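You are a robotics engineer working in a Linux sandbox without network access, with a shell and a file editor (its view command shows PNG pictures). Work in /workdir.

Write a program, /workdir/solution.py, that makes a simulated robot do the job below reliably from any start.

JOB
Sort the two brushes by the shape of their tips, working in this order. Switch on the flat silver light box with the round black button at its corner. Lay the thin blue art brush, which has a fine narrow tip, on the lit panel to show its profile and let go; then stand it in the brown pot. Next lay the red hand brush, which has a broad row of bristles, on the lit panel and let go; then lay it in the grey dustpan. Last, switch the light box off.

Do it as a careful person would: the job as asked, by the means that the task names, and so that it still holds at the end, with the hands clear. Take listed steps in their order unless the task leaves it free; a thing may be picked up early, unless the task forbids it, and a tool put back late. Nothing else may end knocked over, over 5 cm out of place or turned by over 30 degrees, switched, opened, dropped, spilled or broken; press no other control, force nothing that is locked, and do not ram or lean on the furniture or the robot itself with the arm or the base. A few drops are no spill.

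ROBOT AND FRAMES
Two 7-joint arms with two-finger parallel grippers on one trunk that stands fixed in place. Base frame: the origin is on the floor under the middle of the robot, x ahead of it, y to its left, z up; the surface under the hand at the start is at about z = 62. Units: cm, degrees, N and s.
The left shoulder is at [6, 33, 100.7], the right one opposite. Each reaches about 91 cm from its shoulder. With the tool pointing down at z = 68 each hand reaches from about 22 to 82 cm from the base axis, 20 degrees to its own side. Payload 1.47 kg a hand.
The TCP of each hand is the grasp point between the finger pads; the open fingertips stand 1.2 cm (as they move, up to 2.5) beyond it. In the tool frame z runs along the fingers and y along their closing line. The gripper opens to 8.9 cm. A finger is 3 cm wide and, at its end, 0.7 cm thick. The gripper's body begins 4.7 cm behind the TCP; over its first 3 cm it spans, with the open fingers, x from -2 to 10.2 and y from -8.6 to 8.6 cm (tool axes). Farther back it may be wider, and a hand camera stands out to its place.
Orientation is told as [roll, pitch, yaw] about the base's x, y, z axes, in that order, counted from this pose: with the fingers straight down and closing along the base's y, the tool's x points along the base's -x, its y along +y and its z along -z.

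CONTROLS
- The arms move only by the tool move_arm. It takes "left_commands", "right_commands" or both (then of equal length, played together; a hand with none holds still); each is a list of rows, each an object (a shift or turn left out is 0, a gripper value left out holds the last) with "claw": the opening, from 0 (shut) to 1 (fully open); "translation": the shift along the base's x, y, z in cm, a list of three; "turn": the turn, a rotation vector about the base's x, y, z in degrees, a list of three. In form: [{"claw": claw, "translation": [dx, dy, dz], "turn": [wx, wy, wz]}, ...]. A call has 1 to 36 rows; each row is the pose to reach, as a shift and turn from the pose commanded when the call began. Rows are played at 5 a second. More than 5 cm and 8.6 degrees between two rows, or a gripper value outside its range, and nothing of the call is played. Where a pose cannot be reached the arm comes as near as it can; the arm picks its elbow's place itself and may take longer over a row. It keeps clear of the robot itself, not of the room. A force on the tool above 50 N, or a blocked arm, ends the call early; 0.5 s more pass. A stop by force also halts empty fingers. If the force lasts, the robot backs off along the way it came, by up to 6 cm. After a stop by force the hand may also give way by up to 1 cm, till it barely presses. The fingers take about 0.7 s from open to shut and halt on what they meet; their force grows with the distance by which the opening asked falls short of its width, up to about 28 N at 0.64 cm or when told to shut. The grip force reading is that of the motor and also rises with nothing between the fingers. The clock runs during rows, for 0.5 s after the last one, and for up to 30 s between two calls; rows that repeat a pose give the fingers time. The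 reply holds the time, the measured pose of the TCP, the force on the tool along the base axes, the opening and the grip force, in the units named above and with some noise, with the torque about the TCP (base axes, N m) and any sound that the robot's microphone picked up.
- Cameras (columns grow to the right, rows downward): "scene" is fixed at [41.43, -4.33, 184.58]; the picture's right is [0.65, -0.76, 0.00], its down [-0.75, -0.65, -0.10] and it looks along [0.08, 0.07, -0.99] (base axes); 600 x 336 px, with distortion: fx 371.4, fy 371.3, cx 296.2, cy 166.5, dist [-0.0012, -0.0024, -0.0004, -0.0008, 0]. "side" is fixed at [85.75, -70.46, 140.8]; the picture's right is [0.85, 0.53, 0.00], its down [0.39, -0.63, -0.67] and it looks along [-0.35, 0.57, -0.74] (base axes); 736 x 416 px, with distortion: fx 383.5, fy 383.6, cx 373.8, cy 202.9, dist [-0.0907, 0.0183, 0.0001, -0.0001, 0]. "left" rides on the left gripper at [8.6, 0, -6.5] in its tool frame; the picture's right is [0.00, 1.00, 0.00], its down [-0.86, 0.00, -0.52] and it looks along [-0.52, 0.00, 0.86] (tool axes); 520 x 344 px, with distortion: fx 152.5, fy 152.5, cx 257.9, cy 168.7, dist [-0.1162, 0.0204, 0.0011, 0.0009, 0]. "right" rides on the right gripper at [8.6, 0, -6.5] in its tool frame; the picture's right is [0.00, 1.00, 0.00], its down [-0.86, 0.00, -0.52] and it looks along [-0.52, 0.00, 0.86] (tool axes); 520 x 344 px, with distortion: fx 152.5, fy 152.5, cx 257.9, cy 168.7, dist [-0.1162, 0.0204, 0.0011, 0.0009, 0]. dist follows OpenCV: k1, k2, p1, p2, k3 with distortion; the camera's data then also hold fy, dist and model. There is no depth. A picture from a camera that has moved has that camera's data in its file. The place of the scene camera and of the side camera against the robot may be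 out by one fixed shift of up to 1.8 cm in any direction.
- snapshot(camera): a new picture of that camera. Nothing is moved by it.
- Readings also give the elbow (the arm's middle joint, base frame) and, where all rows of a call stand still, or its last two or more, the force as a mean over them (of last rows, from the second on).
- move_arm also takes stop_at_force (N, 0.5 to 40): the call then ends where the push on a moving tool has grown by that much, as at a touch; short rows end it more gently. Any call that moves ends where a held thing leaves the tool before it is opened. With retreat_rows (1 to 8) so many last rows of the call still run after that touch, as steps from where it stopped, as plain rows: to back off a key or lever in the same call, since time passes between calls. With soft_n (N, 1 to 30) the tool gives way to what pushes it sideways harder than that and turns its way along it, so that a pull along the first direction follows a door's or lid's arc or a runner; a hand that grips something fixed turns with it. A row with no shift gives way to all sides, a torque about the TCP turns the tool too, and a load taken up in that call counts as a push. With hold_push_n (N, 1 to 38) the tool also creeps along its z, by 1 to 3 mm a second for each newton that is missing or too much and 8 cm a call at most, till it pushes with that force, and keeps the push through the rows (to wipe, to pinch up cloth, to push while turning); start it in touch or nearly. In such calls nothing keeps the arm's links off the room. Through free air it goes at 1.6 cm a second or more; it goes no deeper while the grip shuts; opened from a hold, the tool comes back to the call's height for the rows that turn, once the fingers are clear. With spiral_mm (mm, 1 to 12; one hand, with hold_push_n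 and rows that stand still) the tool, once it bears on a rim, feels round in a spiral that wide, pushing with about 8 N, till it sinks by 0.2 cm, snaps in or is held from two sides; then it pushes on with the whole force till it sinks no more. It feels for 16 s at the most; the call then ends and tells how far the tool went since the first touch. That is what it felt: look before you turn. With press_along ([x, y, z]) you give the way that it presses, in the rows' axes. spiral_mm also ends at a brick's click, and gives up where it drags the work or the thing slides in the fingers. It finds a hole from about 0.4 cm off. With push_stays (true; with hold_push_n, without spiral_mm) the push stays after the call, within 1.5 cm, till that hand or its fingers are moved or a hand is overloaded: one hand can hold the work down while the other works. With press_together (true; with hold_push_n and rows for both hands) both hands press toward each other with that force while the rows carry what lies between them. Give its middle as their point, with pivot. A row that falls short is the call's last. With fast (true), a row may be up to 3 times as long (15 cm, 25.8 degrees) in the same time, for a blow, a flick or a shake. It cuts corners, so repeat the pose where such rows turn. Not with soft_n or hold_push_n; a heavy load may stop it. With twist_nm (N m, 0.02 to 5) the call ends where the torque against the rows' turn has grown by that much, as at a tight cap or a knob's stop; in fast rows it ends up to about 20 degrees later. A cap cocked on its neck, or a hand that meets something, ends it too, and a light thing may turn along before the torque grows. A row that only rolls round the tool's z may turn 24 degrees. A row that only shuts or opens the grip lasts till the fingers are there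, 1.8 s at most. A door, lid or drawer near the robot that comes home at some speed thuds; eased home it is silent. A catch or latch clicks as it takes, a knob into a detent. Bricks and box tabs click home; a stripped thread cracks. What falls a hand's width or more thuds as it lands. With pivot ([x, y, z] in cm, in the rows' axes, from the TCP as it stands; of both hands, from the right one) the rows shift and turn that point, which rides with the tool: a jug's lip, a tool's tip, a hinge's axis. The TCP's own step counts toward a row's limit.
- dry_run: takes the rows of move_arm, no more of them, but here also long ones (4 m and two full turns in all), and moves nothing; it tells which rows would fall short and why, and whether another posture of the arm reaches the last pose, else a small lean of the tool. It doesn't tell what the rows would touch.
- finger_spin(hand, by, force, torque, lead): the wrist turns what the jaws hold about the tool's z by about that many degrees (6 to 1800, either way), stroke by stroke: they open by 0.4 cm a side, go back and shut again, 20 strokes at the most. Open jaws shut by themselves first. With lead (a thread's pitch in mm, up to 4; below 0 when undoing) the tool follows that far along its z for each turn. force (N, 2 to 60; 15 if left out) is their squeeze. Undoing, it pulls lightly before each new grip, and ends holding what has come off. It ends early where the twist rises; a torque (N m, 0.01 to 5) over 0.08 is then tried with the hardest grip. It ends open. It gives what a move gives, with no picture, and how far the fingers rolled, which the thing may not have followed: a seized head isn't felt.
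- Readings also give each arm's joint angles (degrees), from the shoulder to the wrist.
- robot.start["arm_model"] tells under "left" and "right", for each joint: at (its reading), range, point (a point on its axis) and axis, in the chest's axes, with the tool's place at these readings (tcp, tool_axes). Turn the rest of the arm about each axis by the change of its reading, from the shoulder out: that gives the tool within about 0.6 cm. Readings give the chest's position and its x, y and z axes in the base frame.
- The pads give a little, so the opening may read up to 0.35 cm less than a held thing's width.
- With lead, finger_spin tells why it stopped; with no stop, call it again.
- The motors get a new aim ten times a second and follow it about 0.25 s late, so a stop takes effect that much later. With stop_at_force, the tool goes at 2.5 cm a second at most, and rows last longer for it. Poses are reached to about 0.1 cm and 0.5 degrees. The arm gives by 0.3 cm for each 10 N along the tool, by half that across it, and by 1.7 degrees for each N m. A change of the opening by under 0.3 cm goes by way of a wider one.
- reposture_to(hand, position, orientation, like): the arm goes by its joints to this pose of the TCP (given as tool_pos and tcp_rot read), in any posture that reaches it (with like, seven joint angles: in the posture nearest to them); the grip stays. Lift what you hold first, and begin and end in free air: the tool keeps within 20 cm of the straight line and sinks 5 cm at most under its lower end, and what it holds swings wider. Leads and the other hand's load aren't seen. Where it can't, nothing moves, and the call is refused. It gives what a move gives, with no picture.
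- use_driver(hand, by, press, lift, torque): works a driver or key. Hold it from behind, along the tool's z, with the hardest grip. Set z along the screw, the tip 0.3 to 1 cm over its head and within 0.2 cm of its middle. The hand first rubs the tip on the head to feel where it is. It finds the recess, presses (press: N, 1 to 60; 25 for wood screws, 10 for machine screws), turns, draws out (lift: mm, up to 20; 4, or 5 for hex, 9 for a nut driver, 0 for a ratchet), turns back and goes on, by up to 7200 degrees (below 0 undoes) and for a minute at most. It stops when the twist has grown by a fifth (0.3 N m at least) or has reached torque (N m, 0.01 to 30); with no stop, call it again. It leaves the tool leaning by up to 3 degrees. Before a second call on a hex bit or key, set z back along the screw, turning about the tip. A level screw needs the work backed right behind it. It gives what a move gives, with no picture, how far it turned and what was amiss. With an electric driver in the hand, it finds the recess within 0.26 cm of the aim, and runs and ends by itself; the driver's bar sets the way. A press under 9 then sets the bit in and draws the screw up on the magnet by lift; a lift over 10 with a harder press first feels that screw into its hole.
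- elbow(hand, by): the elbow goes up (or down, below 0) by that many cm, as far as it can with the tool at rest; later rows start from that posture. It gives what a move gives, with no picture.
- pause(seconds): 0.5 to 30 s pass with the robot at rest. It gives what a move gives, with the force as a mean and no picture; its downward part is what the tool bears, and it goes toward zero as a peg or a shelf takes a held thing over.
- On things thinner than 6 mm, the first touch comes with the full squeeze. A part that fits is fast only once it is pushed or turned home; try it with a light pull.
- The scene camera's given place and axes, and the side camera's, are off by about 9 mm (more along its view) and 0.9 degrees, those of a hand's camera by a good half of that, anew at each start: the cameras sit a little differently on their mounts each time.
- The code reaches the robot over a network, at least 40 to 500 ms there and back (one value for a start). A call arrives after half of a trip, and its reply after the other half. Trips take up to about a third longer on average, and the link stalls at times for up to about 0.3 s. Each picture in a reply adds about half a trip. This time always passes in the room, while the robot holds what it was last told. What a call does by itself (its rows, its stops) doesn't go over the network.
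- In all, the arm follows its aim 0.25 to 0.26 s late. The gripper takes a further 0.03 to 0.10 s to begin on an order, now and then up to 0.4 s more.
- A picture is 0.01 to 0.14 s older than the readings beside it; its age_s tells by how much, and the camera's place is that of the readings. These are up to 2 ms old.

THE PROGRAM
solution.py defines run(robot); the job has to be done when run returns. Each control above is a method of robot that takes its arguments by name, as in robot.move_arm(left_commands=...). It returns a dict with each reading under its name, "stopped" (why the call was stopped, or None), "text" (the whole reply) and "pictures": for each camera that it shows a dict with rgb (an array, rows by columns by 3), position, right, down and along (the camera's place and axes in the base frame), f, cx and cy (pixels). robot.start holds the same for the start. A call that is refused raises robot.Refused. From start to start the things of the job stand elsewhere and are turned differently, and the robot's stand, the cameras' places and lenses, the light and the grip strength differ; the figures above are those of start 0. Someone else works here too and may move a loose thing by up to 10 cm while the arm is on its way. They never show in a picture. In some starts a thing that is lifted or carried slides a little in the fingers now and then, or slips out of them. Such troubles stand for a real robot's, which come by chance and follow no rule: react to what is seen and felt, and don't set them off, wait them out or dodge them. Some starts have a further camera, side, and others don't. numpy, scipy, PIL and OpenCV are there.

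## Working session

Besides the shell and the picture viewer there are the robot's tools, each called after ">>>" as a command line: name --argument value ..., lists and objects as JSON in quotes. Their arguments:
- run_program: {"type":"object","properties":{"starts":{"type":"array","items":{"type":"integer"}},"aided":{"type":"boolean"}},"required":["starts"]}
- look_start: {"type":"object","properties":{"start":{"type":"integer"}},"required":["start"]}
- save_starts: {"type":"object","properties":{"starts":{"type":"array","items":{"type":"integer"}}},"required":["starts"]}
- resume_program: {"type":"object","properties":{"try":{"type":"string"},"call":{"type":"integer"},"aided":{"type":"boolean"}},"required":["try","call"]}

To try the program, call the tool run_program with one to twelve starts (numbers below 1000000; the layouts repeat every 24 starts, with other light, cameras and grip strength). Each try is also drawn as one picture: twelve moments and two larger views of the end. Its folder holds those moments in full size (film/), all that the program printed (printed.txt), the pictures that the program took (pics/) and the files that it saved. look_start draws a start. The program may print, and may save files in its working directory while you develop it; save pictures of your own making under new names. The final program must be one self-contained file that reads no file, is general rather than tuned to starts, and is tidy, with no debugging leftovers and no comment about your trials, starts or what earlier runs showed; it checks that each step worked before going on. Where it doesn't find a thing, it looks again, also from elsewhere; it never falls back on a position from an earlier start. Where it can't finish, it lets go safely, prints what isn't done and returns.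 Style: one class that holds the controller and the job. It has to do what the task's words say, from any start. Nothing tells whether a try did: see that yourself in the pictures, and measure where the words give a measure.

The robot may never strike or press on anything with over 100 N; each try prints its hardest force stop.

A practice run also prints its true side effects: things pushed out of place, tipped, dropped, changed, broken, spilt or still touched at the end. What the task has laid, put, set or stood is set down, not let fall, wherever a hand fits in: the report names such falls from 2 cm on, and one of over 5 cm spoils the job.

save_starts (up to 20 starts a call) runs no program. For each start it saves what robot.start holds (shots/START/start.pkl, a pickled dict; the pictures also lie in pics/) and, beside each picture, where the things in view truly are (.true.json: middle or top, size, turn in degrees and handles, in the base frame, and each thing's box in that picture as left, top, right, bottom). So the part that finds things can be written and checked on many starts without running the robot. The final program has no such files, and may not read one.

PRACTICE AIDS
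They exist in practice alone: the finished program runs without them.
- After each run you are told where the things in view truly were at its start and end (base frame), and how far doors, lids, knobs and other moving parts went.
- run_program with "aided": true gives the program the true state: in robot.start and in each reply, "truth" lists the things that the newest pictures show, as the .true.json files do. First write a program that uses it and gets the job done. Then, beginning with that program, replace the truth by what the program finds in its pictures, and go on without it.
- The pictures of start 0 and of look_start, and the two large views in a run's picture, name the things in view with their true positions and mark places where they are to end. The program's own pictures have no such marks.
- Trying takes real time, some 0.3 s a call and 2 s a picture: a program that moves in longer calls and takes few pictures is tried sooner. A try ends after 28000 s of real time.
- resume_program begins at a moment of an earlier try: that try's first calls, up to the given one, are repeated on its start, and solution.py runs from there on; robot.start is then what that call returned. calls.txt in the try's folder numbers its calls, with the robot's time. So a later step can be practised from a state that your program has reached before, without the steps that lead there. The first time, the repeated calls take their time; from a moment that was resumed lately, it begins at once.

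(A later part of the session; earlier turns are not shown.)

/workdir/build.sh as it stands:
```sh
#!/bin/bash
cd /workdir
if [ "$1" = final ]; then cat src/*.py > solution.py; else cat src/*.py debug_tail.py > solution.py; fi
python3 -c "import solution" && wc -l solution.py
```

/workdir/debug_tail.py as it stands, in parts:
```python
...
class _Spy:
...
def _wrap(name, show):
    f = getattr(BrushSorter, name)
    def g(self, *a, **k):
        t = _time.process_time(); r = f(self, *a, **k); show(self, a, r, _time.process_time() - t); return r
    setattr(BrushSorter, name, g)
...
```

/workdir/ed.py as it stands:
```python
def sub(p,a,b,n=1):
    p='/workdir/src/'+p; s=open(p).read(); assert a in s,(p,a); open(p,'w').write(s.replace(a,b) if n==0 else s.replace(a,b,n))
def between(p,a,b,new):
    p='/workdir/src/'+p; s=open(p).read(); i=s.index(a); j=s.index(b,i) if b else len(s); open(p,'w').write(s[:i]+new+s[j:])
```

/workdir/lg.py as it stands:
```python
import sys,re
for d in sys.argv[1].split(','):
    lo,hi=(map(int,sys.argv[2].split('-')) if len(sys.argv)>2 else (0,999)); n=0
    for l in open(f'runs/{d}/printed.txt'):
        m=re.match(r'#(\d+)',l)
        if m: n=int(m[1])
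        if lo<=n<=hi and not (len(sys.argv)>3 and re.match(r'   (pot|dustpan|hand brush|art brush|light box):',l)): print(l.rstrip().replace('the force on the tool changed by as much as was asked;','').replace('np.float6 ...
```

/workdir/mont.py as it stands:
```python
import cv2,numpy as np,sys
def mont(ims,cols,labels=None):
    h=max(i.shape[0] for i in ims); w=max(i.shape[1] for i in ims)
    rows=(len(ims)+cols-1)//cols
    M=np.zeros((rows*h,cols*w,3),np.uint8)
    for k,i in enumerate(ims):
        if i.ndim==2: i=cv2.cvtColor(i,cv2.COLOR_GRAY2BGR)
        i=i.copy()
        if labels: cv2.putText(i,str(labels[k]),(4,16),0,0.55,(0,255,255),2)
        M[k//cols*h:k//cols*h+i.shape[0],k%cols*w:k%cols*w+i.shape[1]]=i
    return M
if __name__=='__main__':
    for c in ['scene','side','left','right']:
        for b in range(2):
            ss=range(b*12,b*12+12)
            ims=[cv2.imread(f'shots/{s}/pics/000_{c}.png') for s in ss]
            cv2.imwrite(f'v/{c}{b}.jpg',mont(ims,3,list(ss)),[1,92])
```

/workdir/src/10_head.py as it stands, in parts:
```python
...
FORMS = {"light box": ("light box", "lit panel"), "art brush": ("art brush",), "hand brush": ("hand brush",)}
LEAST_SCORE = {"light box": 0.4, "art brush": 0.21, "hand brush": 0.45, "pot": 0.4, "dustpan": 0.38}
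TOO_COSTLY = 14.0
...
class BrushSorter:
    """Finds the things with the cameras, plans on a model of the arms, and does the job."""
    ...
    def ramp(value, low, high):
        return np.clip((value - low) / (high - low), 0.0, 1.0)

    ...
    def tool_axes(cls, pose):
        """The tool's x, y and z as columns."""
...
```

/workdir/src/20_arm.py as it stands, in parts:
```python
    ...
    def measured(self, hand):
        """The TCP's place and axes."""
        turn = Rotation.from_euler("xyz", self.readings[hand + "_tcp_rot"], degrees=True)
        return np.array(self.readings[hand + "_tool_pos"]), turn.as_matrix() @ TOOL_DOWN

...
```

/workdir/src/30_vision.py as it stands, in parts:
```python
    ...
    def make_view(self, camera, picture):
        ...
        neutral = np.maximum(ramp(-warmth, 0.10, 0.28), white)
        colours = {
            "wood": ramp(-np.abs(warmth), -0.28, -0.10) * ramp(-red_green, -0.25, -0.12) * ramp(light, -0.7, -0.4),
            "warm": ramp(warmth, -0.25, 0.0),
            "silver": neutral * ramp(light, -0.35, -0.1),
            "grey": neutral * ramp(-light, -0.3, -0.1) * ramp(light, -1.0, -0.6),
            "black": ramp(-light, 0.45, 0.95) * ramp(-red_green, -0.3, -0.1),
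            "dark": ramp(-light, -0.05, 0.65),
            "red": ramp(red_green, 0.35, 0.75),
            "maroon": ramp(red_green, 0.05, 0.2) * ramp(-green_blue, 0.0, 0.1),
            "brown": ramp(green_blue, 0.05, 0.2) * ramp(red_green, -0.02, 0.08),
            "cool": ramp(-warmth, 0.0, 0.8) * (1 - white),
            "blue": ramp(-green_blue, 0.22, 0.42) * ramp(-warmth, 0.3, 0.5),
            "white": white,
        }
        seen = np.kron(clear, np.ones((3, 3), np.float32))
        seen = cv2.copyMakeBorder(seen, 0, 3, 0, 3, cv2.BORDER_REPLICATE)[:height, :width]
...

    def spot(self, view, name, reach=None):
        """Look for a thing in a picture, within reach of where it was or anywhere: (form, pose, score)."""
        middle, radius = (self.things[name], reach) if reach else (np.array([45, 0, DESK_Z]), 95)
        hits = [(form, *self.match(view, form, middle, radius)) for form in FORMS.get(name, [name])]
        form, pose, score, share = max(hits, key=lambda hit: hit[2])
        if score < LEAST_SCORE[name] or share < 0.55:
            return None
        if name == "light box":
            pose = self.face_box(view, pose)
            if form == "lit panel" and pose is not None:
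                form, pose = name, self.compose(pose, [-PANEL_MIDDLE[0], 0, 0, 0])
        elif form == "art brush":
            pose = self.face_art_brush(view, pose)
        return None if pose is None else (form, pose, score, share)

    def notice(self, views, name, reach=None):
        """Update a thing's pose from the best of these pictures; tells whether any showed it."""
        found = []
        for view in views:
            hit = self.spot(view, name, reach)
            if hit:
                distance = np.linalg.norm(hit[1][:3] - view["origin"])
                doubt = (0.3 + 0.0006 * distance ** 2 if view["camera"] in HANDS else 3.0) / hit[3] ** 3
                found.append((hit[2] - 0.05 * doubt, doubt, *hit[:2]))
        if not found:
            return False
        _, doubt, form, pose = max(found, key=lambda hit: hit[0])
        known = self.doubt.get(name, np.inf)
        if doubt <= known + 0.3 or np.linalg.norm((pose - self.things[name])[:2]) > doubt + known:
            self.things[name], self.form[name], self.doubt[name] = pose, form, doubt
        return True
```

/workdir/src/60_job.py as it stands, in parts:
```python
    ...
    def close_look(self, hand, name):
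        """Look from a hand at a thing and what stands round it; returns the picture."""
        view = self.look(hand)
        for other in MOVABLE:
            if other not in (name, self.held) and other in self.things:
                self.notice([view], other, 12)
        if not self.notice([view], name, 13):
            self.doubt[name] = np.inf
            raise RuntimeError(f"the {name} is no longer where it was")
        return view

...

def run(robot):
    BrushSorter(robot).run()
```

```bash
cd /workdir; python3 lg.py 009_start0 22-48 | grep -v False; python3 - <<'E'
import cv2,glob
from mont import mont
a=sorted(glob.glob(f'runs/009_start0/pics/*.png'))[10:22]
b=sorted(glob.glob(f'runs/009_start1/pics/*.png'))[-8:-4]
fs=a+b
cv2.imwrite('v/a.jpg',mont([cv2.imread(f) for f in fs],4,[f.split('/')[-1][:-4] for f in fs]),[1,88])
E
```

```text
#22 move l t65 p[66.98, 10.88, 76.85] r[0.0, 0.2, 59.7] F[-0.2, 0.0, -0.8] w0.83 q[5, 51, 22, 78, -20, 55, -90]
#23 snap left
   pot: True [38.9 52.9 62.   0. ]  d2.0 sc [0.7] err [0.4 0.1] 0 tilt 0
   light box: True [67.2 10.3 62.  -0.6]  d1.7 sc [0.57, 0.71] err [0.2 0.3] -1 tilt 0
#24 move l t71 p[67.21, 10.83, 66.73] r[-0.1, 0.0, 59.7] F[0.2, 0.2, 1.2] w0.83 q[7, 62, 19, 75, -23, 46, -88]
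#25 move l t78 p[67.18, 10.91, 66.71] r[0.0, 0.3, 59.8] F[-0.5, 0.8, 1.5] w2.97 q[6, 62, 19, 75, -23, 46, -89]
#26 move l t80 p[67.17, 10.99, 78.87] r[0.1, 0.4, 59.7] F[0.5, 0.2, 0.2] w3.0 q[4, 49, 22, 78, -20, 57, -90]
#27 snap left
   pot: True [38.9 52.9 62.   0. ]  d2.0 sc [0.7] err [0.4 0.1] 0 tilt 0
   art brush: True [ 66.1   9.   64.2 239.2]  d0.6 sc [0.32] err [-0.8 -1.4] -1 tilt 0
   plan_grasp ['art brush', 'pot'] -> ((3.0618493088709444), 'left', array([  1.8,   0. ,   2.9,   0. , -32. ]))   (0.2s)
#28 move l t86 p[60.08, -1.24, 87.76] r[0.0, 15.5, 144.4] F[-0.1, 0.4, 1.0] w3.0 q[23, 28, 11, 100, -7, 37, 1]
#29 move l t91 p[62.12, 2.1, 77.15] r[-0.2, 32.1, -121.0] F[0.3, -0.2, 0.2] w3.0 q[53, 53, -21, 78, -18, 57, 109]
#30 snap left
   hand brush: True [ 41.5   3.1  62.  271.1]  d1.0 sc [0.45] err [0.5 0. ] 1 tilt 0
   art brush: True [ 65.8   8.5  64.2 239.6]  d0.6 sc [0.28] err [-1.1 -1.9] -0 tilt 0
#31 move l t94 p[62.39, 2.79, 74.61] r[-0.2, 32.2, -120.4] F[0.2, 0.3, 0.7] w3.0 q[52, 56, -21, 78, -18, 55, 110]
#32 move l t99 p[64.8, 6.7, 67.13] r[0.0, 32.6, -120.4] F[0.7, 0.2, 1.2] w3.0 q[48, 65, -21, 76, -18, 47, 110] stopped in row 22 (left hand):  the commanded pose now l
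#33 move l t101 p[64.81, 6.7, 67.16] r[-0.2, 32.2, -120.5] F[0.3, 0.0, -0.3] w0.86 q[48, 65, -21, 76, -18, 47, 110]
#34 move l t103 p[64.79, 6.69, 71.25] r[-0.2, 32.2, -120.5] F[-0.1, 0.6, 0.4] w0.86 q[48, 59, -22, 78, -18, 50, 108]
   plan_ending ['pot'] -> ((2.441003586341279), array([ 38.7,  53.6,  76. , 105. ,  46. ]))   (0.0s)
#35 move l t108 p[42.73, 30.21, 87.79] r[-0.2, 30.3, -123.9] F[-0.1, 0.6, -1.2] w0.86 q[58, -20, -39, 152, -57, 52, 116]
#36 move l t112 p[42.69, 30.15, 87.57] r[0.0, -26.0, 139.7] F[-0.4, -0.3, 0.0] w0.86 q[116, -33, -96, 123, -38, 86, 1]
#37 move l t117 p[38.72, 53.6, 87.47] r[0.1, -46.4, 105.0] F[0.0, 0.2, -0.8] w0.86 q[81, -32, -84, 141, -74, 87, -35]
#38 snap left
   pot: True [38.4 53.2 62.   0. ]  d1.7 sc [0.58] err [-0.1  0.4] 0 tilt 0
#39 move l t120 p[38.22, 53.89, 85.53] r[0.1, -46.5, 105.0] F[0.0, -0.9, -0.4] w0.86 q[83, -32, -88, 142, -76, 85, -33]
#40 move l t124 p[38.13, 53.86, 78.18] r[0.2, -46.4, 104.9] F[0.8, -0.6, 0.7] w0.86 q[99, -38, -108, 142, -86, 84, -24] stopped in row 17 (left hand):  the commanded pose now l
#41 snap left
#42 move l t127 p[38.15, 53.87, 78.19] r[0.1, -46.5, 105.0] F[0.4, 0.4, -0.1] w2.99 q[99, -38, -108, 142, -86, 84, -24]
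#43 move l t129 p[40.37, 45.48, 86.51] r[-0.2, -46.4, 105.1] F[-0.1, -0.3, 1.1] w2.99 q[100, -32, -90, 138, -67, 92, -26]
#44 snap left
   plan_grasp ['hand brush', 'light box'] -> ((2.932589941249073), 'left', array([  3. ,   0. ,   6.2, 180. ,   0. ]))   (1.5s)
#45 move l t135 p[37.02, 19.37, 102.5] r[0.0, -26.5, 99.3] F[-0.2, 0.3, 1.2] w6.38 q[101, -23, -54, 119, -31, 100, -26]
#46 move l t139 p[41.46, 0.37, 80.12] r[-0.1, -0.2, 91.3] F[-0.6, 0.7, -0.3] w6.38 q[95, 28, -54, 124, 33, 44, -70]
#47 snap left
   hand brush: True [ 41.3   3.5  62.  270. ]  d0.8 sc [0.94] err [0.3 0.4] -0 tilt 0
#48 move l t142 p[41.32, 0.58, 77.25] r[-0.2, -0.2, 90.2] F[-1.3, 0.1, -0.2] w6.38 q[91, 31, -49, 124, 37, 40, -73]
```

View /workdir/v/a.jpg

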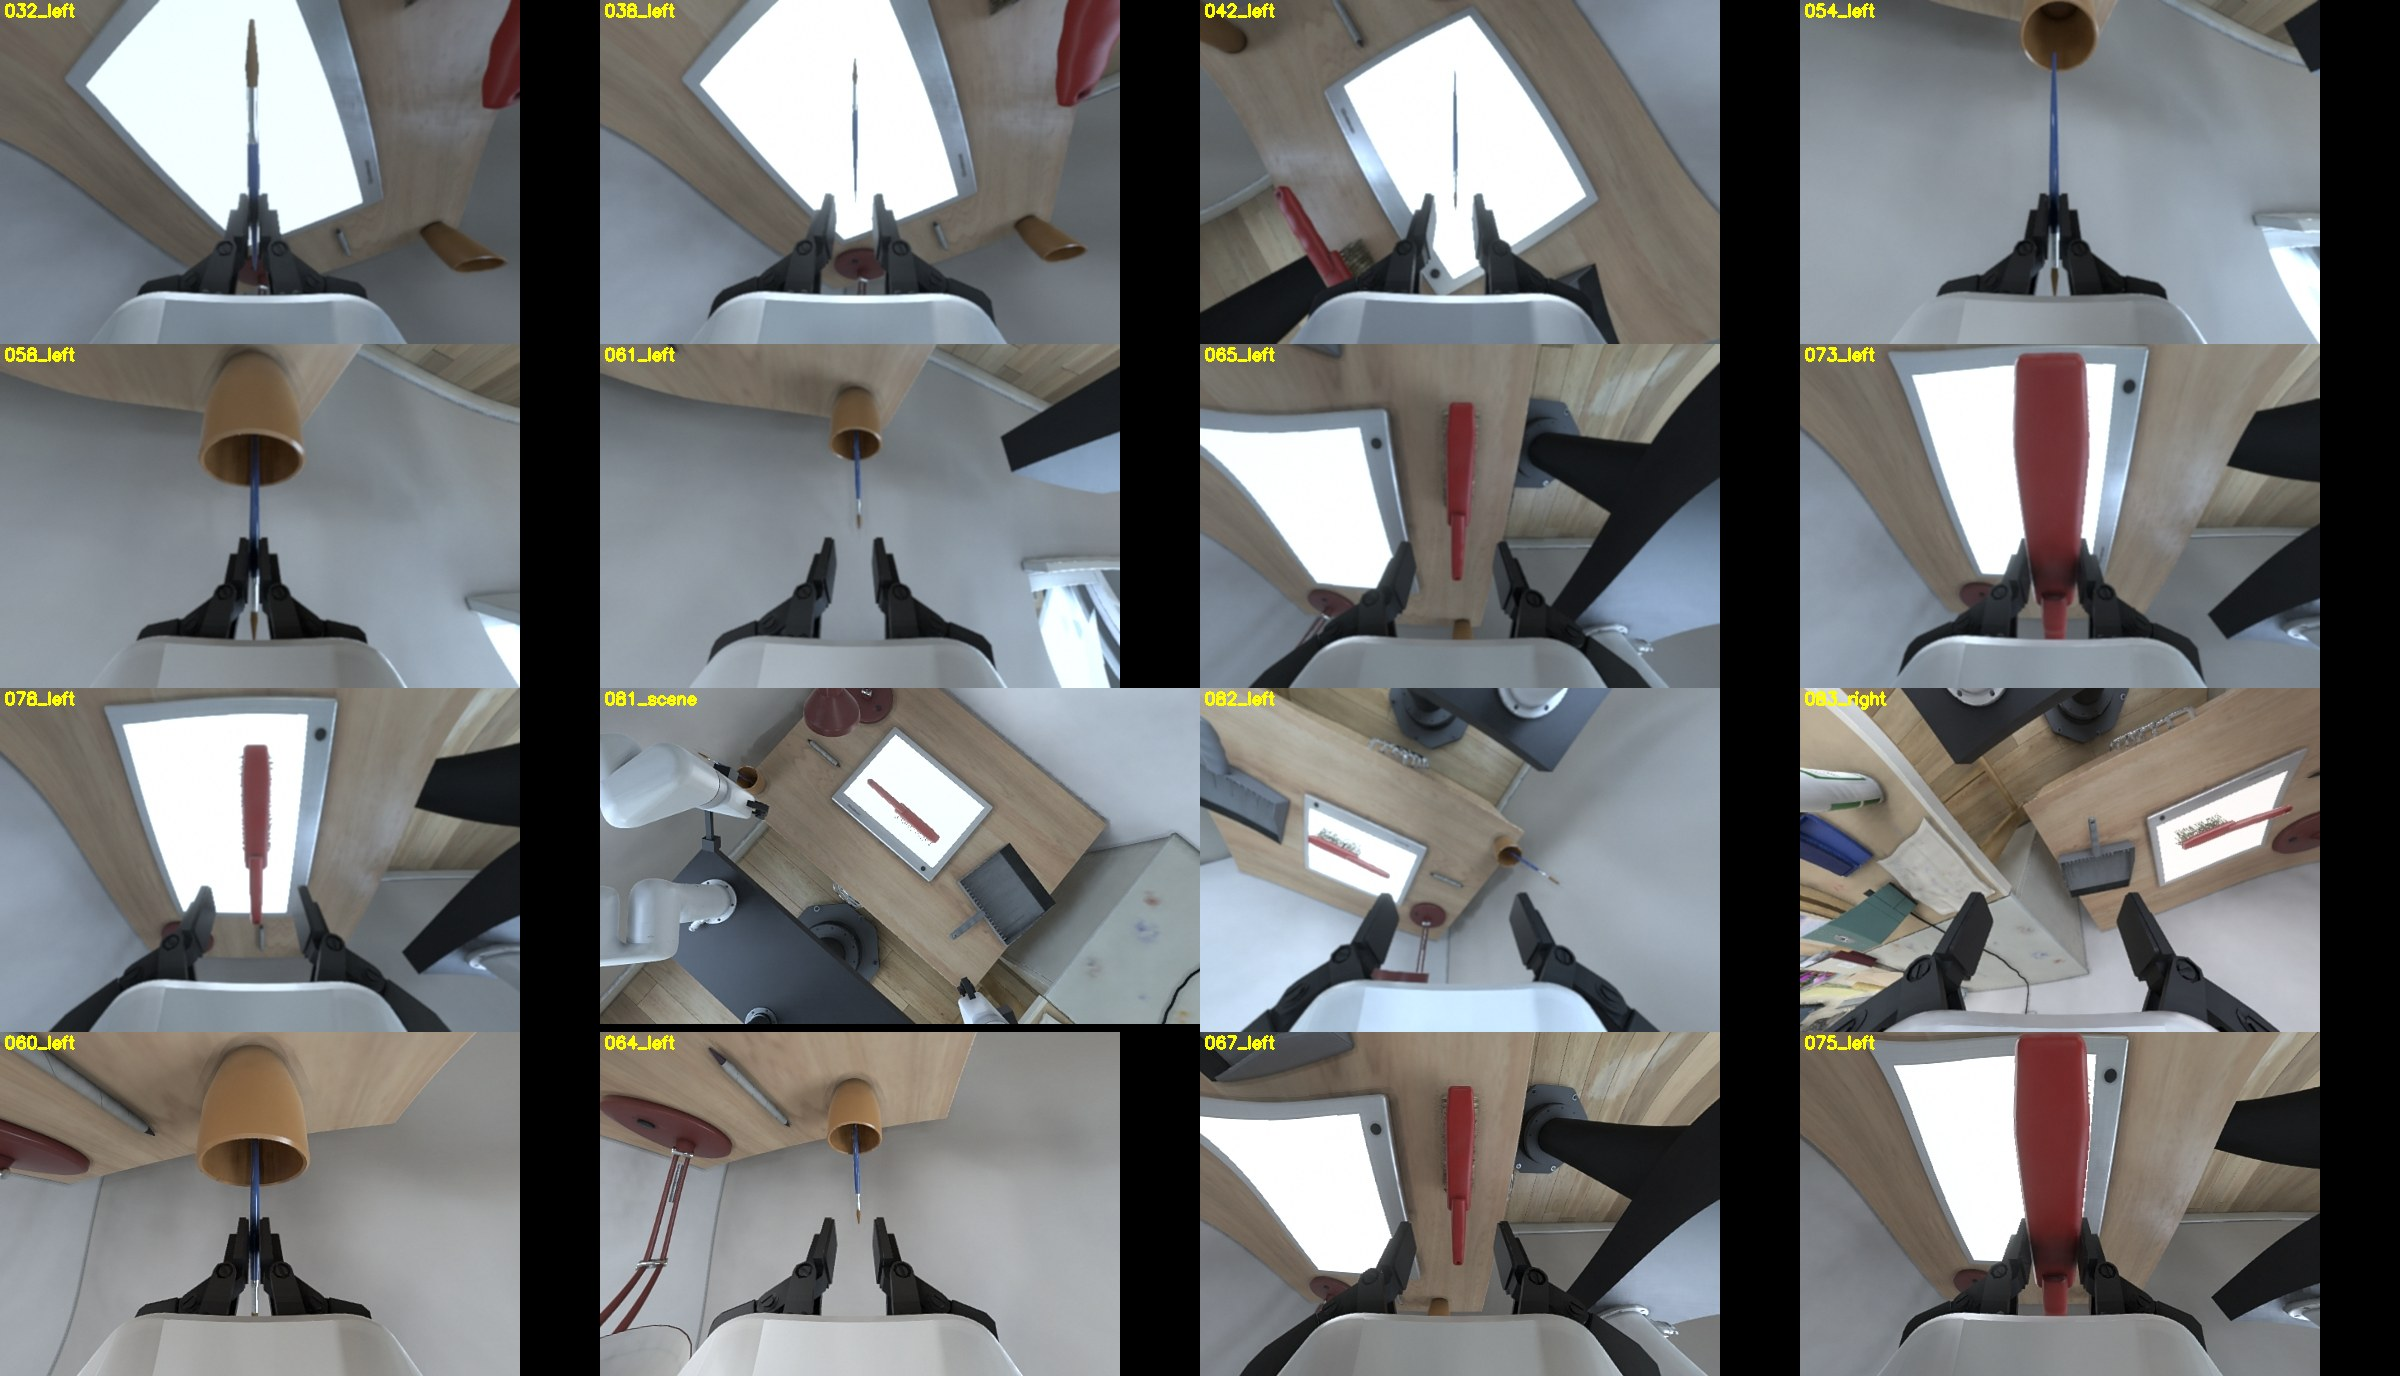

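```bash
cd /workdir; df -h . | tail -1; python3 - <<'E'
import cv2,numpy as np
for f,pts in (('runs/009_start0/pics/078_left.png',[(256,100),(256,200)]),('runs/009_start0/pics/081_scene.png',[(320,135),(280,102),(230,20),(150,90)]),('runs/009_start0/pics/082_left.png',[(130,162),(175,182),(228,228),(310,165)]),('runs/009_start0/pics/065_left.png',[(261,100),(257,200),(125,258)]),('runs/009_start0/pics/058_left.png',[(250,50),(225,110)])):
    im=cv2.imread(f)[...,::-1].astype(float)
    for x,y in pts:
        c=im[y-1:y+2,x-1:x+2].mean((0,1)); t=np.log(c+3); print(f[-13:],c.round(),round(t[0]-t[1]-0.13,2),round(t[1]-t[2]-0.14,2))
E
python3 - <<'E'
from ed import *
sub('30_vision.py','''ramp(red_green, 0.35, 0.75)''','''ramp(red_green - np.maximum(green_blue, 0), 0.18, 0.45)''')
sub('30_vision.py','''def spot(self, view, name, reach=None):''','''def spot(self, view, name, reach, least_share):''')
sub('30_vision.py','''if score < LEAST_SCORE[name] or share < 0.55:''','''if score < LEAST_SCORE[name] * share or share < least_share:''')
sub('30_vision.py','''def notice(self, views, name, reach=None):''','''def notice(self, views, name, reach=None, least_share=0.65):''')
sub('30_vision.py','''self.spot(view, name, reach)''','''self.spot(view, name, reach, least_share)''')
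sub('10_head.py','''{"light box": 0.4, "art brush": 0.21, "hand brush": 0.45, "pot": 0.4, "dustpan": 0.38}''','''{"light box": 0.5, "art brush": 0.22, "hand brush": 0.55, "pot": 0.45, "dustpan": 0.45}''')
sub('60_job.py','''self.notice([view], name, 13)''','''self.notice([view], name, 13, 0.4)''')
sub('60_job.py','''if other not in (name, self.held) and other in self.things:''','''if other not in (name, self.held) and self.form.get(other, "standing brush") != "standing brush":''')
s=open('debug_tail.py').read()
s=s.replace('''def run(robot):
    try: BrushSorter(_Spy(robot)).run()
    except Exception: _tb.print_exc()
''','''import copy as _copy, pickle as _pickle, sys as _sys
_LOG = []
def _looked(self, a, r, t):
    _LOG.append(_copy.deepcopy(dict(call=self.robot.n, camera=a[0], why=[_sys._getframe(k).f_code.co_name for k in (3, 4)],
        readings={k: v for k, v in self.readings.items() if k not in ("pictures", "truth", "arm_model")},
        truth={k: v for k, v in self.robot.T.items() if k in self.robot.fresh},
        state={k: getattr(self, k) for k in ("things", "doubt", "form", "holder", "held", "grasp", "camera_shift", "wood", "solids")})))
    T = self.robot.T.get(self.held)
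    if T and self.held in self.robot.fresh and T.get("centre"):
        tcp, tool = self.measured(self.holder); mid = (np.array([0, 0, 0.5 if self.held == "art brush" else 3.9]) - self.grasp[:3]) @ self.tool_axes(self.grasp)
        print(f"   in hand: off {(np.array(T['centre']) - tcp) @ tool - mid} tilt {T.get('tilt')}")
_wrap("snapshot", _looked)
def run(robot):
    B = BrushSorter(_Spy(robot))
    try: B.run()
    except Exception: _tb.print_exc()
    _pickle.dump(dict(log=_LOG, start={k: v for k, v in robot.start.items() if k != "pictures"}), open("record.pkl", "wb"))
    print("\\n".join(["."] * 3 + [" " * 1500]))
''')
open('debug_tail.py','w').write(s)
E
./build.sh
```

```text
/dev/vda        252G  1.7G   80G   3% /
/078_left.png [116.  66.  70.] 0.41 -0.2
/078_left.png [123.  78.  82.] 0.31 -0.19
081_scene.png [138.  90.  92.] 0.28 -0.16
081_scene.png [143. 106. 109.] 0.16 -0.17
081_scene.png [76. 51. 53.] 0.24 -0.17
081_scene.png [27. 18. 12.] 0.22 0.23
/082_left.png [161. 113. 119.] 0.22 -0.19
/082_left.png [175. 138. 146.] 0.1 -0.2
/082_left.png [69. 44. 47.] 0.29 -0.2
/082_left.png [41. 36. 43.] -0.02 -0.29
/065_left.png [106.  39.  42.] 0.82 -0.21
/065_left.png [104.  41.  43.] 0.77 -0.2
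/065_left.png [60. 51. 56.] 0.02 -0.23
/058_left.png [105.  83.  60.] 0.1 0.17
/058_left.png [64. 47. 28.] 0.16 0.35
1115 solution.py
```

>>> run_program --starts '[0,1,2,3]' --aided true

```text
start 0: the program ran to its end; ended at 223 s after 78 calls; force stops 0; side effects: none; picture: runs/010_start0/film.png
truly, at the start (base frame, cm): light box power button middle [53.0, -6.5, 64.2], slid to -0.0 (shut 0.0, open 0.2); art brush middle [46.4, 25.3, 62.5], turned 81.0 degrees; light box top top [67.9, 10.0, 64.2], turned -90.0 degrees; brush water pot middle [38.5, 52.8, 66.2], turned -123.0 degrees; hand brush middle [41.0, 3.1, 65.9], turned -90.0 degrees; dustpan middle [58.5, -30.3, 65.2], turned -13.0 degrees; light box middle [67.0, 10.0, 63.1], turned -90.0 degrees; paper blending stump middle [61.0, 43.0, 62.7], turned -90.0 degrees
truly, at the end (base frame, cm): light box power button middle [53.0, -6.5, 64.2], slid to -0.0 (shut 0.0, open 0.2); art brush middle [37.4, 56.4, 71.8], turned 107.0 degrees; light box top top [67.9, 10.0, 64.2], turned -90.0 degrees; brush water pot middle [38.5, 52.8, 66.2], turned -123.0 degrees; hand brush middle [63.8, -27.4, 66.3], turned -124.0 degrees; dustpan middle [58.5, -30.3, 65.2], turned -13.0 degrees; fixative sprayer middle [11.0, -63.0, 91.2], turned 60.0 degrees; cotton rag middle [33.5, -66.4, 80.3], its own corners [[21.5, -55.3, 80.3], [22.0, -76.9, 80.4], [43.9, -76.6, 80.3], [43.5, -55.1, 80.5]], 100% lying open; fixative sprayer trigger middle [9.5, -65.7, 98.0], turned to -0.0 degrees (shut 0.0, open 20.0)
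truly, parts that move: light box power button slides from 0 (shut) to 2 (open) mm: -0 at the start, -0 to 1.4 on the way, -0 at the end; fixative sprayer trigger turns from 0 (shut) to 20 (open) degrees: -0 at the start, -0 to -0 on the way, -0 at the end; top plan chest drawer slides from 0 (shut) to 613 (open) mm: 0 at the start, 0 to 0 on the way, 0 at the end; second plan chest drawer slides from 0 (shut) to 613 (open) mm: 0 at the start, 0 to 0 on the way, 0 at the end; third plan chest drawer slides from 0 (shut) to 613 (open) mm: 0 at the start, 0 to 0 on the way, 0 at the end; desk lamp switch slides from 0 (shut) to 2 (open) mm: -0 at the start, -0 to -0 on the way, -0 at the end
p left
   pot: True [38.7 53.2 62.   0. ]  d1.6 sc [0.55] err [0.2 0.4] 0 tilt 0
   dustpan: False [ 58.1 -29.8  62.  347. ]  d0.7 sc [0.42] 
   hand brush: True [ 64.  -26.7  62.  230.9]  d1.2 sc [0.75] err [0.2 0.7] -5 tilt 1
   light box: True [67.2  9.5 62.  -0.4]  d2.1 sc [0.63, 0.75] err [ 0.2 -0.5] -0 tilt 0
   lit [] -> True   (0.0s)
#74 move l t212 p[53.2, -6.41, 69.82] r[-0.1, -0.1, 30.1] F[-0.7, 0.4, 0.7] w0.02 q[27, 51, 15, 89, -18, 42, -99] 
#75 move l t216 p[53.21, -6.43, 66.64] r[-0.1, -0.1, 30.1] F[0.6, -0.5, 2.6] w0.02 q[28, 55, 14, 88, -19, 39, -99] stopped in row 12 (left hand): the force on the tool changed by as much as was asked; the commanded pose now l heard: click
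#76 move l t218 p[52.91, -6.51, 84.97] r[-0.1, -0.1, 30.1] F[-0.4, 0.0, -0.7] w0.02 q[24, 36, 20, 89, -14, 58, -101] 
#77 snap left
   lit [] -> False   (0.0s)
#78 move l t223 p[33.88, 32.81, 101.65] r[0.3, -0.1, 27.9] F[-0.1, -0.2, -0.6] w8.84 q[1, -40, 0, 143, -1, 77, -151] 
The job is done.
.
.
.

start 1: the program ran to its end; ended at 237 s after 85 calls; force stops 0; side effects: none; picture: runs/010_start1/film.png
truly, at the start (base frame, cm): light box power button middle [58.0, -6.5, 64.2], slid to -0.0 (shut 0.0, open 0.2); art brush middle [37.9, 30.8, 62.5], turned 91.0 degrees; light box top top [72.9, 10.0, 64.2], turned -90.0 degrees; brush water pot middle [52.1, 48.0, 66.2], turned -77.0 degrees; hand brush middle [46.0, 3.1, 65.9], turned -90.0 degrees; dustpan middle [66.6, -28.0, 65.2], turned 11.0 degrees; paper blending stump middle [66.0, 43.0, 62.7], turned -90.0 degrees; light box middle [72.0, 10.0, 63.1], turned -90.0 degrees
truly, at the end (base frame, cm): light box power button middle [58.0, -6.5, 64.2], slid to -0.0 (shut 0.0, open 0.2); art brush middle [52.9, 51.6, 71.8], turned 78.0 degrees; light box top top [72.9, 10.0, 64.2], turned -90.0 degrees; brush water pot middle [52.1, 48.0, 66.2], turned -77.0 degrees; hand brush middle [71.8, -24.2, 66.3], turned -100.0 degrees; dustpan middle [66.6, -28.0, 65.2], turned 11.0 degrees; fixative sprayer middle [16.0, -63.0, 91.2], turned 60.0 degrees; cotton rag middle [38.5, -66.4, 80.3], its own corners [[26.5, -55.3, 80.3], [27.0, -76.9, 80.4], [48.9, -76.6, 80.3], [48.5, -55.1, 80.5]], 100% lying open
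truly, parts that move: light box power button slides from 0 (shut) to 2 (open) mm: -0 at the start, -0 to 1.4 on the way, -0 at the end; top plan chest drawer slides from 0 (shut) to 613 (open) mm: 0 at the start, 0 to 0 on the way, 0 at the end; second plan chest drawer slides from 0 (shut) to 613 (open) mm: 0 at the start, 0 to 0 on the way, 0 at the end; third plan chest drawer slides from 0 (shut) to 613 (open) mm: 0 at the start, 0 to 0 on the way, 0 at the end; desk lamp switch slides from 0 (shut) to 2 (open) mm: -0 at the start, -0 to -0 on the way, -0 at the end; fourth plan chest drawer slides from 0 (shut) to 613 (open) mm: 0 at the start, 0 to 0 on the way, 0 at the end
8.2  62.   10.9]  d0.7 sc [0.31] 
   hand brush: True [ 73.6 -15.5  62.  253.9]  d1.1 sc [0.66] err [1.8 8.7] -6 tilt 1
   light box: True [72.4  9.4 62.  -0.3]  d2.5 sc [0.68, 0.64] err [ 0.4 -0.6] -0 tilt 0
   lit [] -> True   (0.0s)
#80 move r t220 p[57.97, -6.72, 69.88] r[-0.1, 0.1, 74.7] F[-0.3, -1.1, 0.0] w0.0 q[32, 45, -5, 100, 6, 36, 128] 
#81 move r t223 p[58.06, -6.63, 66.63] r[-0.1, 0.1, 74.7] F[-0.8, -1.3, 1.5] w0.0 q[32, 49, -5, 98, 7, 33, 128] stopped in row 12 (right hand): the force on the tool changed by as much as was asked; the commanded pose now  heard: click
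#82 move r t226 p[57.83, -6.61, 84.68] r[-0.1, 0.1, 74.7] F[0.5, 0.4, 0.8] w0.0 q[34, 29, -8, 99, 5, 53, 129] 
#83 snap right
   lit [] -> False   (0.0s)
#84 move r t231 p[50.36, -27.74, 93.06] r[-0.1, 0.3, -157.2] F[-0.2, 0.6, -0.8] w8.89 q[11, -2, -5, 126, 0, 56, -16] 
#85 move r t237 p[33.9, -33.3, 101.57] r[0.2, 0.0, -28.7] F[0.8, 0.2, 0.4] w8.89 q[25, -43, -20, 143, -13, 79, -138] 
The job is done.
.
.
.

start 2: the program ran to its end; ended at 200 s after 75 calls; force stops 0; side effects: none; picture: runs/010_start2/film.png
truly, at the start (base frame, cm): light box power button middle [63.0, -16.5, 64.2], slid to -0.0 (shut 0.0, open 0.2); art brush middle [51.3, 19.8, 62.5], turned 71.0 degrees; light box top top [77.9, 0.0, 64.2], turned -90.0 degrees; brush water pot middle [57.9, 43.4, 66.2], turned 119.0 degrees; hand brush middle [51.0, -6.9, 65.9], turned -90.0 degrees; dustpan middle [60.9, -41.8, 65.2], turned -7.0 degrees; paper blending stump middle [71.0, 33.0, 62.7], turned -90.0 degrees; desk lamp middle [85.5, 30.0, 84.8], turned -65.0 degrees; light box middle [77.0, 0.0, 63.1], turned -90.0 degrees
truly, at the end (base frame, cm): light box power button middle [63.0, -16.5, 64.2], slid to -0.0 (shut 0.0, open 0.2); art brush middle [59.5, 46.8, 71.8], turned 67.0 degrees; light box top top [77.9, 0.0, 64.2], turned -90.0 degrees; brush water pot middle [57.9, 43.4, 66.2], turned 119.0 degrees; hand brush middle [66.9, -37.2, 66.3], turned -117.0 degrees; dustpan middle [60.9, -41.8, 65.2], turned -7.0 degrees; fixative sprayer middle [21.0, -73.0, 91.2], turned 60.0 degrees; fixative sprayer trigger middle [19.5, -75.7, 98.0], turned to -0.0 degrees (shut 0.0, open 20.0)
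truly, parts that move: light box power button slides from 0 (shut) to 2 (open) mm: -0 at the start, -0 to 1.5 on the way, -0 at the end; top plan chest drawer slides from 0 (shut) to 613 (open) mm: 0 at the start, 0 to 0 on the way, 0 at the end; second plan chest drawer slides from 0 (shut) to 613 (open) mm: 0 at the start, 0 to 0 on the way, 0 at the end; third plan chest drawer slides from 0 (shut) to 613 (open) mm: 0 at the start, 0 to 0 on the way, 0 at the end; fixative sprayer trigger turns from 0 (shut) to 20 (open) degrees: -0 at the start, -0 to -0 on the way, -0 at the end; desk lamp switch slides from 0 (shut) to 2 (open) mm: -0 at the start, -0 to -0 on the way, -0 at the end
   pot: False [57.6 43.  62.   0. ]  d1.6 sc [0.0] 
   dustpan: True [ 60.6 -41.9  62.  353.5]  d0.8 sc [0.48] err [-0.3 -0.1] 0 tilt 0
   hand brush: True [ 66.8 -37.1  62.  242.5]  d0.9 sc [0.73] err [-0.1  0.1] -1 tilt 0
   light box: True [76.9 -0.1 62.  -0.4]  d1.2 sc [0.73, 1.0] err [-0.1 -0.1] -0 tilt 0
   lit [] -> True   (0.0s)
#71 move r t189 p[62.89, -16.49, 69.73] r[0.0, -0.1, -30.0] F[-0.8, 0.6, 0.1] w0.0 q[-5, 50, 25, 95, -30, 41, -116] 
#72 move r t192 p[62.85, -16.42, 66.62] r[0.0, -0.1, -30.0] F[0.4, 1.1, 2.7] w0.0 q[-4, 54, 23, 94, -31, 38, -115] stopped in row 12 (right hand): the force on the tool changed by as much as was asked; the commanded pose now  heard: click
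#73 move r t195 p[62.68, -16.4, 84.8] r[0.0, -0.1, -30.0] F[0.4, 0.4, 0.4] w0.0 q[-10, 34, 32, 95, -22, 56, -120] 
#74 snap right
   lit [] -> False   (0.0s)
#75 move r t200 p[33.67, -33.51, 101.67] r[0.2, -0.1, -29.1] F[-0.2, -0.5, -0.5] w8.89 q[-20, -42, 14, 143, 10, 78, -162] 
The job is done.
.
.
.

start 3: the program ran to its end; ended at 216 s after 77 calls; force stops 0; side effects: none; picture: runs/010_start3/film.png
truly, at the start (base frame, cm): light box power button middle [58.0, -6.5, 64.2], slid to -0.0 (shut 0.0, open 0.2); art brush middle [40.5, 13.6, 62.5], turned -95.0 degrees; light box top top [72.9, 10.0, 64.2], turned -90.0 degrees; brush water pot middle [53.4, 47.0, 66.2], turned 163.0 degrees; hand brush middle [46.0, 3.1, 65.9], turned -90.0 degrees; dustpan middle [62.4, -27.8, 65.2], turned 0.0 degrees
truly, at the end (base frame, cm): light box power button middle [58.0, -6.5, 64.2], slid to -0.0 (shut 0.0, open 0.2); art brush middle [55.3, 50.2, 71.8], turned 60.0 degrees; light box top top [72.9, 10.0, 64.2], turned -90.0 degrees; brush water pot middle [53.4, 47.0, 66.2], turned 163.0 degrees; hand brush middle [67.9, -23.8, 66.3], turned -111.0 degrees; dustpan middle [62.4, -27.8, 65.2], turned 0.0 degrees; fixative sprayer middle [16.0, -63.0, 91.2], turned 60.0 degrees; fixative sprayer trigger middle [14.5, -65.7, 98.0], turned to -0.0 degrees (shut 0.0, open 20.0); cotton rag middle [38.5, -66.4, 80.3], its own corners [[26.5, -55.3, 80.3], [27.0, -76.9, 80.4], [48.9, -76.6, 80.3], [48.5, -55.1, 80.5]], 100% lying open
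truly, parts that move: light box power button slides from 0 (shut) to 2 (open) mm: -0 at the start, -0 to 1.4 on the way, -0 at the end; fixative sprayer trigger turns from 0 (shut) to 20 (open) degrees: -0 at the start, -0 to -0 on the way, -0 at the end; top plan chest drawer slides from 0 (shut) to 613 (open) mm: 0 at the start, 0 to 0 on the way, 0 at the end; second plan chest drawer slides from 0 (shut) to 613 (open) mm: 0 at the start, 0 to 0 on the way, 0 at the end; third plan chest drawer slides from 0 (shut) to 613 (open) mm: 0 at the start, 0 to 0 on the way, 0 at the end; desk lamp switch slides from 0 (shut) to 2 (open) mm: -0 at the start, -0 to -0 on the way, -0 at the end; fourth plan chest drawer slides from 0 (shut) to 613 (open) mm: 0 at the start, 0 to 0 on the way, 0 at the end
t 1
   light box: True [72.1 10.2 62.   0.1]  d2.2 sc [0.64, 0.74] err [0.1 0.2] 0 tilt 0
   lit [] -> True   (0.0s)
#71 move r t196 p[57.86, -6.69, 69.71] r[0.0, -0.4, 60.0] F[0.5, -0.2, -0.6] w0.0 q[45, 47, -20, 99, 24, 38, 132] 
#72 move r t199 p[57.92, -6.61, 66.65] r[0.0, -0.4, 60.0] F[-0.4, -0.6, 2.1] w0.0 q[44, 51, -18, 98, 25, 35, 131] stopped in row 12 (right hand): the force on the tool changed by as much as was asked; the commanded pose now  heard: click
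#73 move r t201 p[57.93, -6.7, 84.86] r[-0.3, 0.0, 60.0] F[-0.3, -0.3, 1.3] w0.0 q[49, 31, -26, 98, 16, 54, 137] 
#74 snap right
   lit [] -> False   (0.0s)
#75 move r t206 p[54.92, -19.93, 101.62] r[0.0, -0.2, 139.1] F[0.6, -0.1, -0.7] w8.9 q[41, 6, -28, 102, 3, 72, 54] 
#76 move r t211 p[54.9, -19.9, 101.61] r[0.0, 0.0, -101.2] F[0.7, 0.5, 0.1] w8.9 q[33, 6, -19, 102, 2, 72, -65] 
#77 move r t216 p[33.88, -33.07, 101.58] r[0.0, 0.0, -28.2] F[-0.1, 0.3, 0.3] w8.9 q[27, -43, -20, 143, -14, 79, -137] 
The job is done.
.
.
.
```

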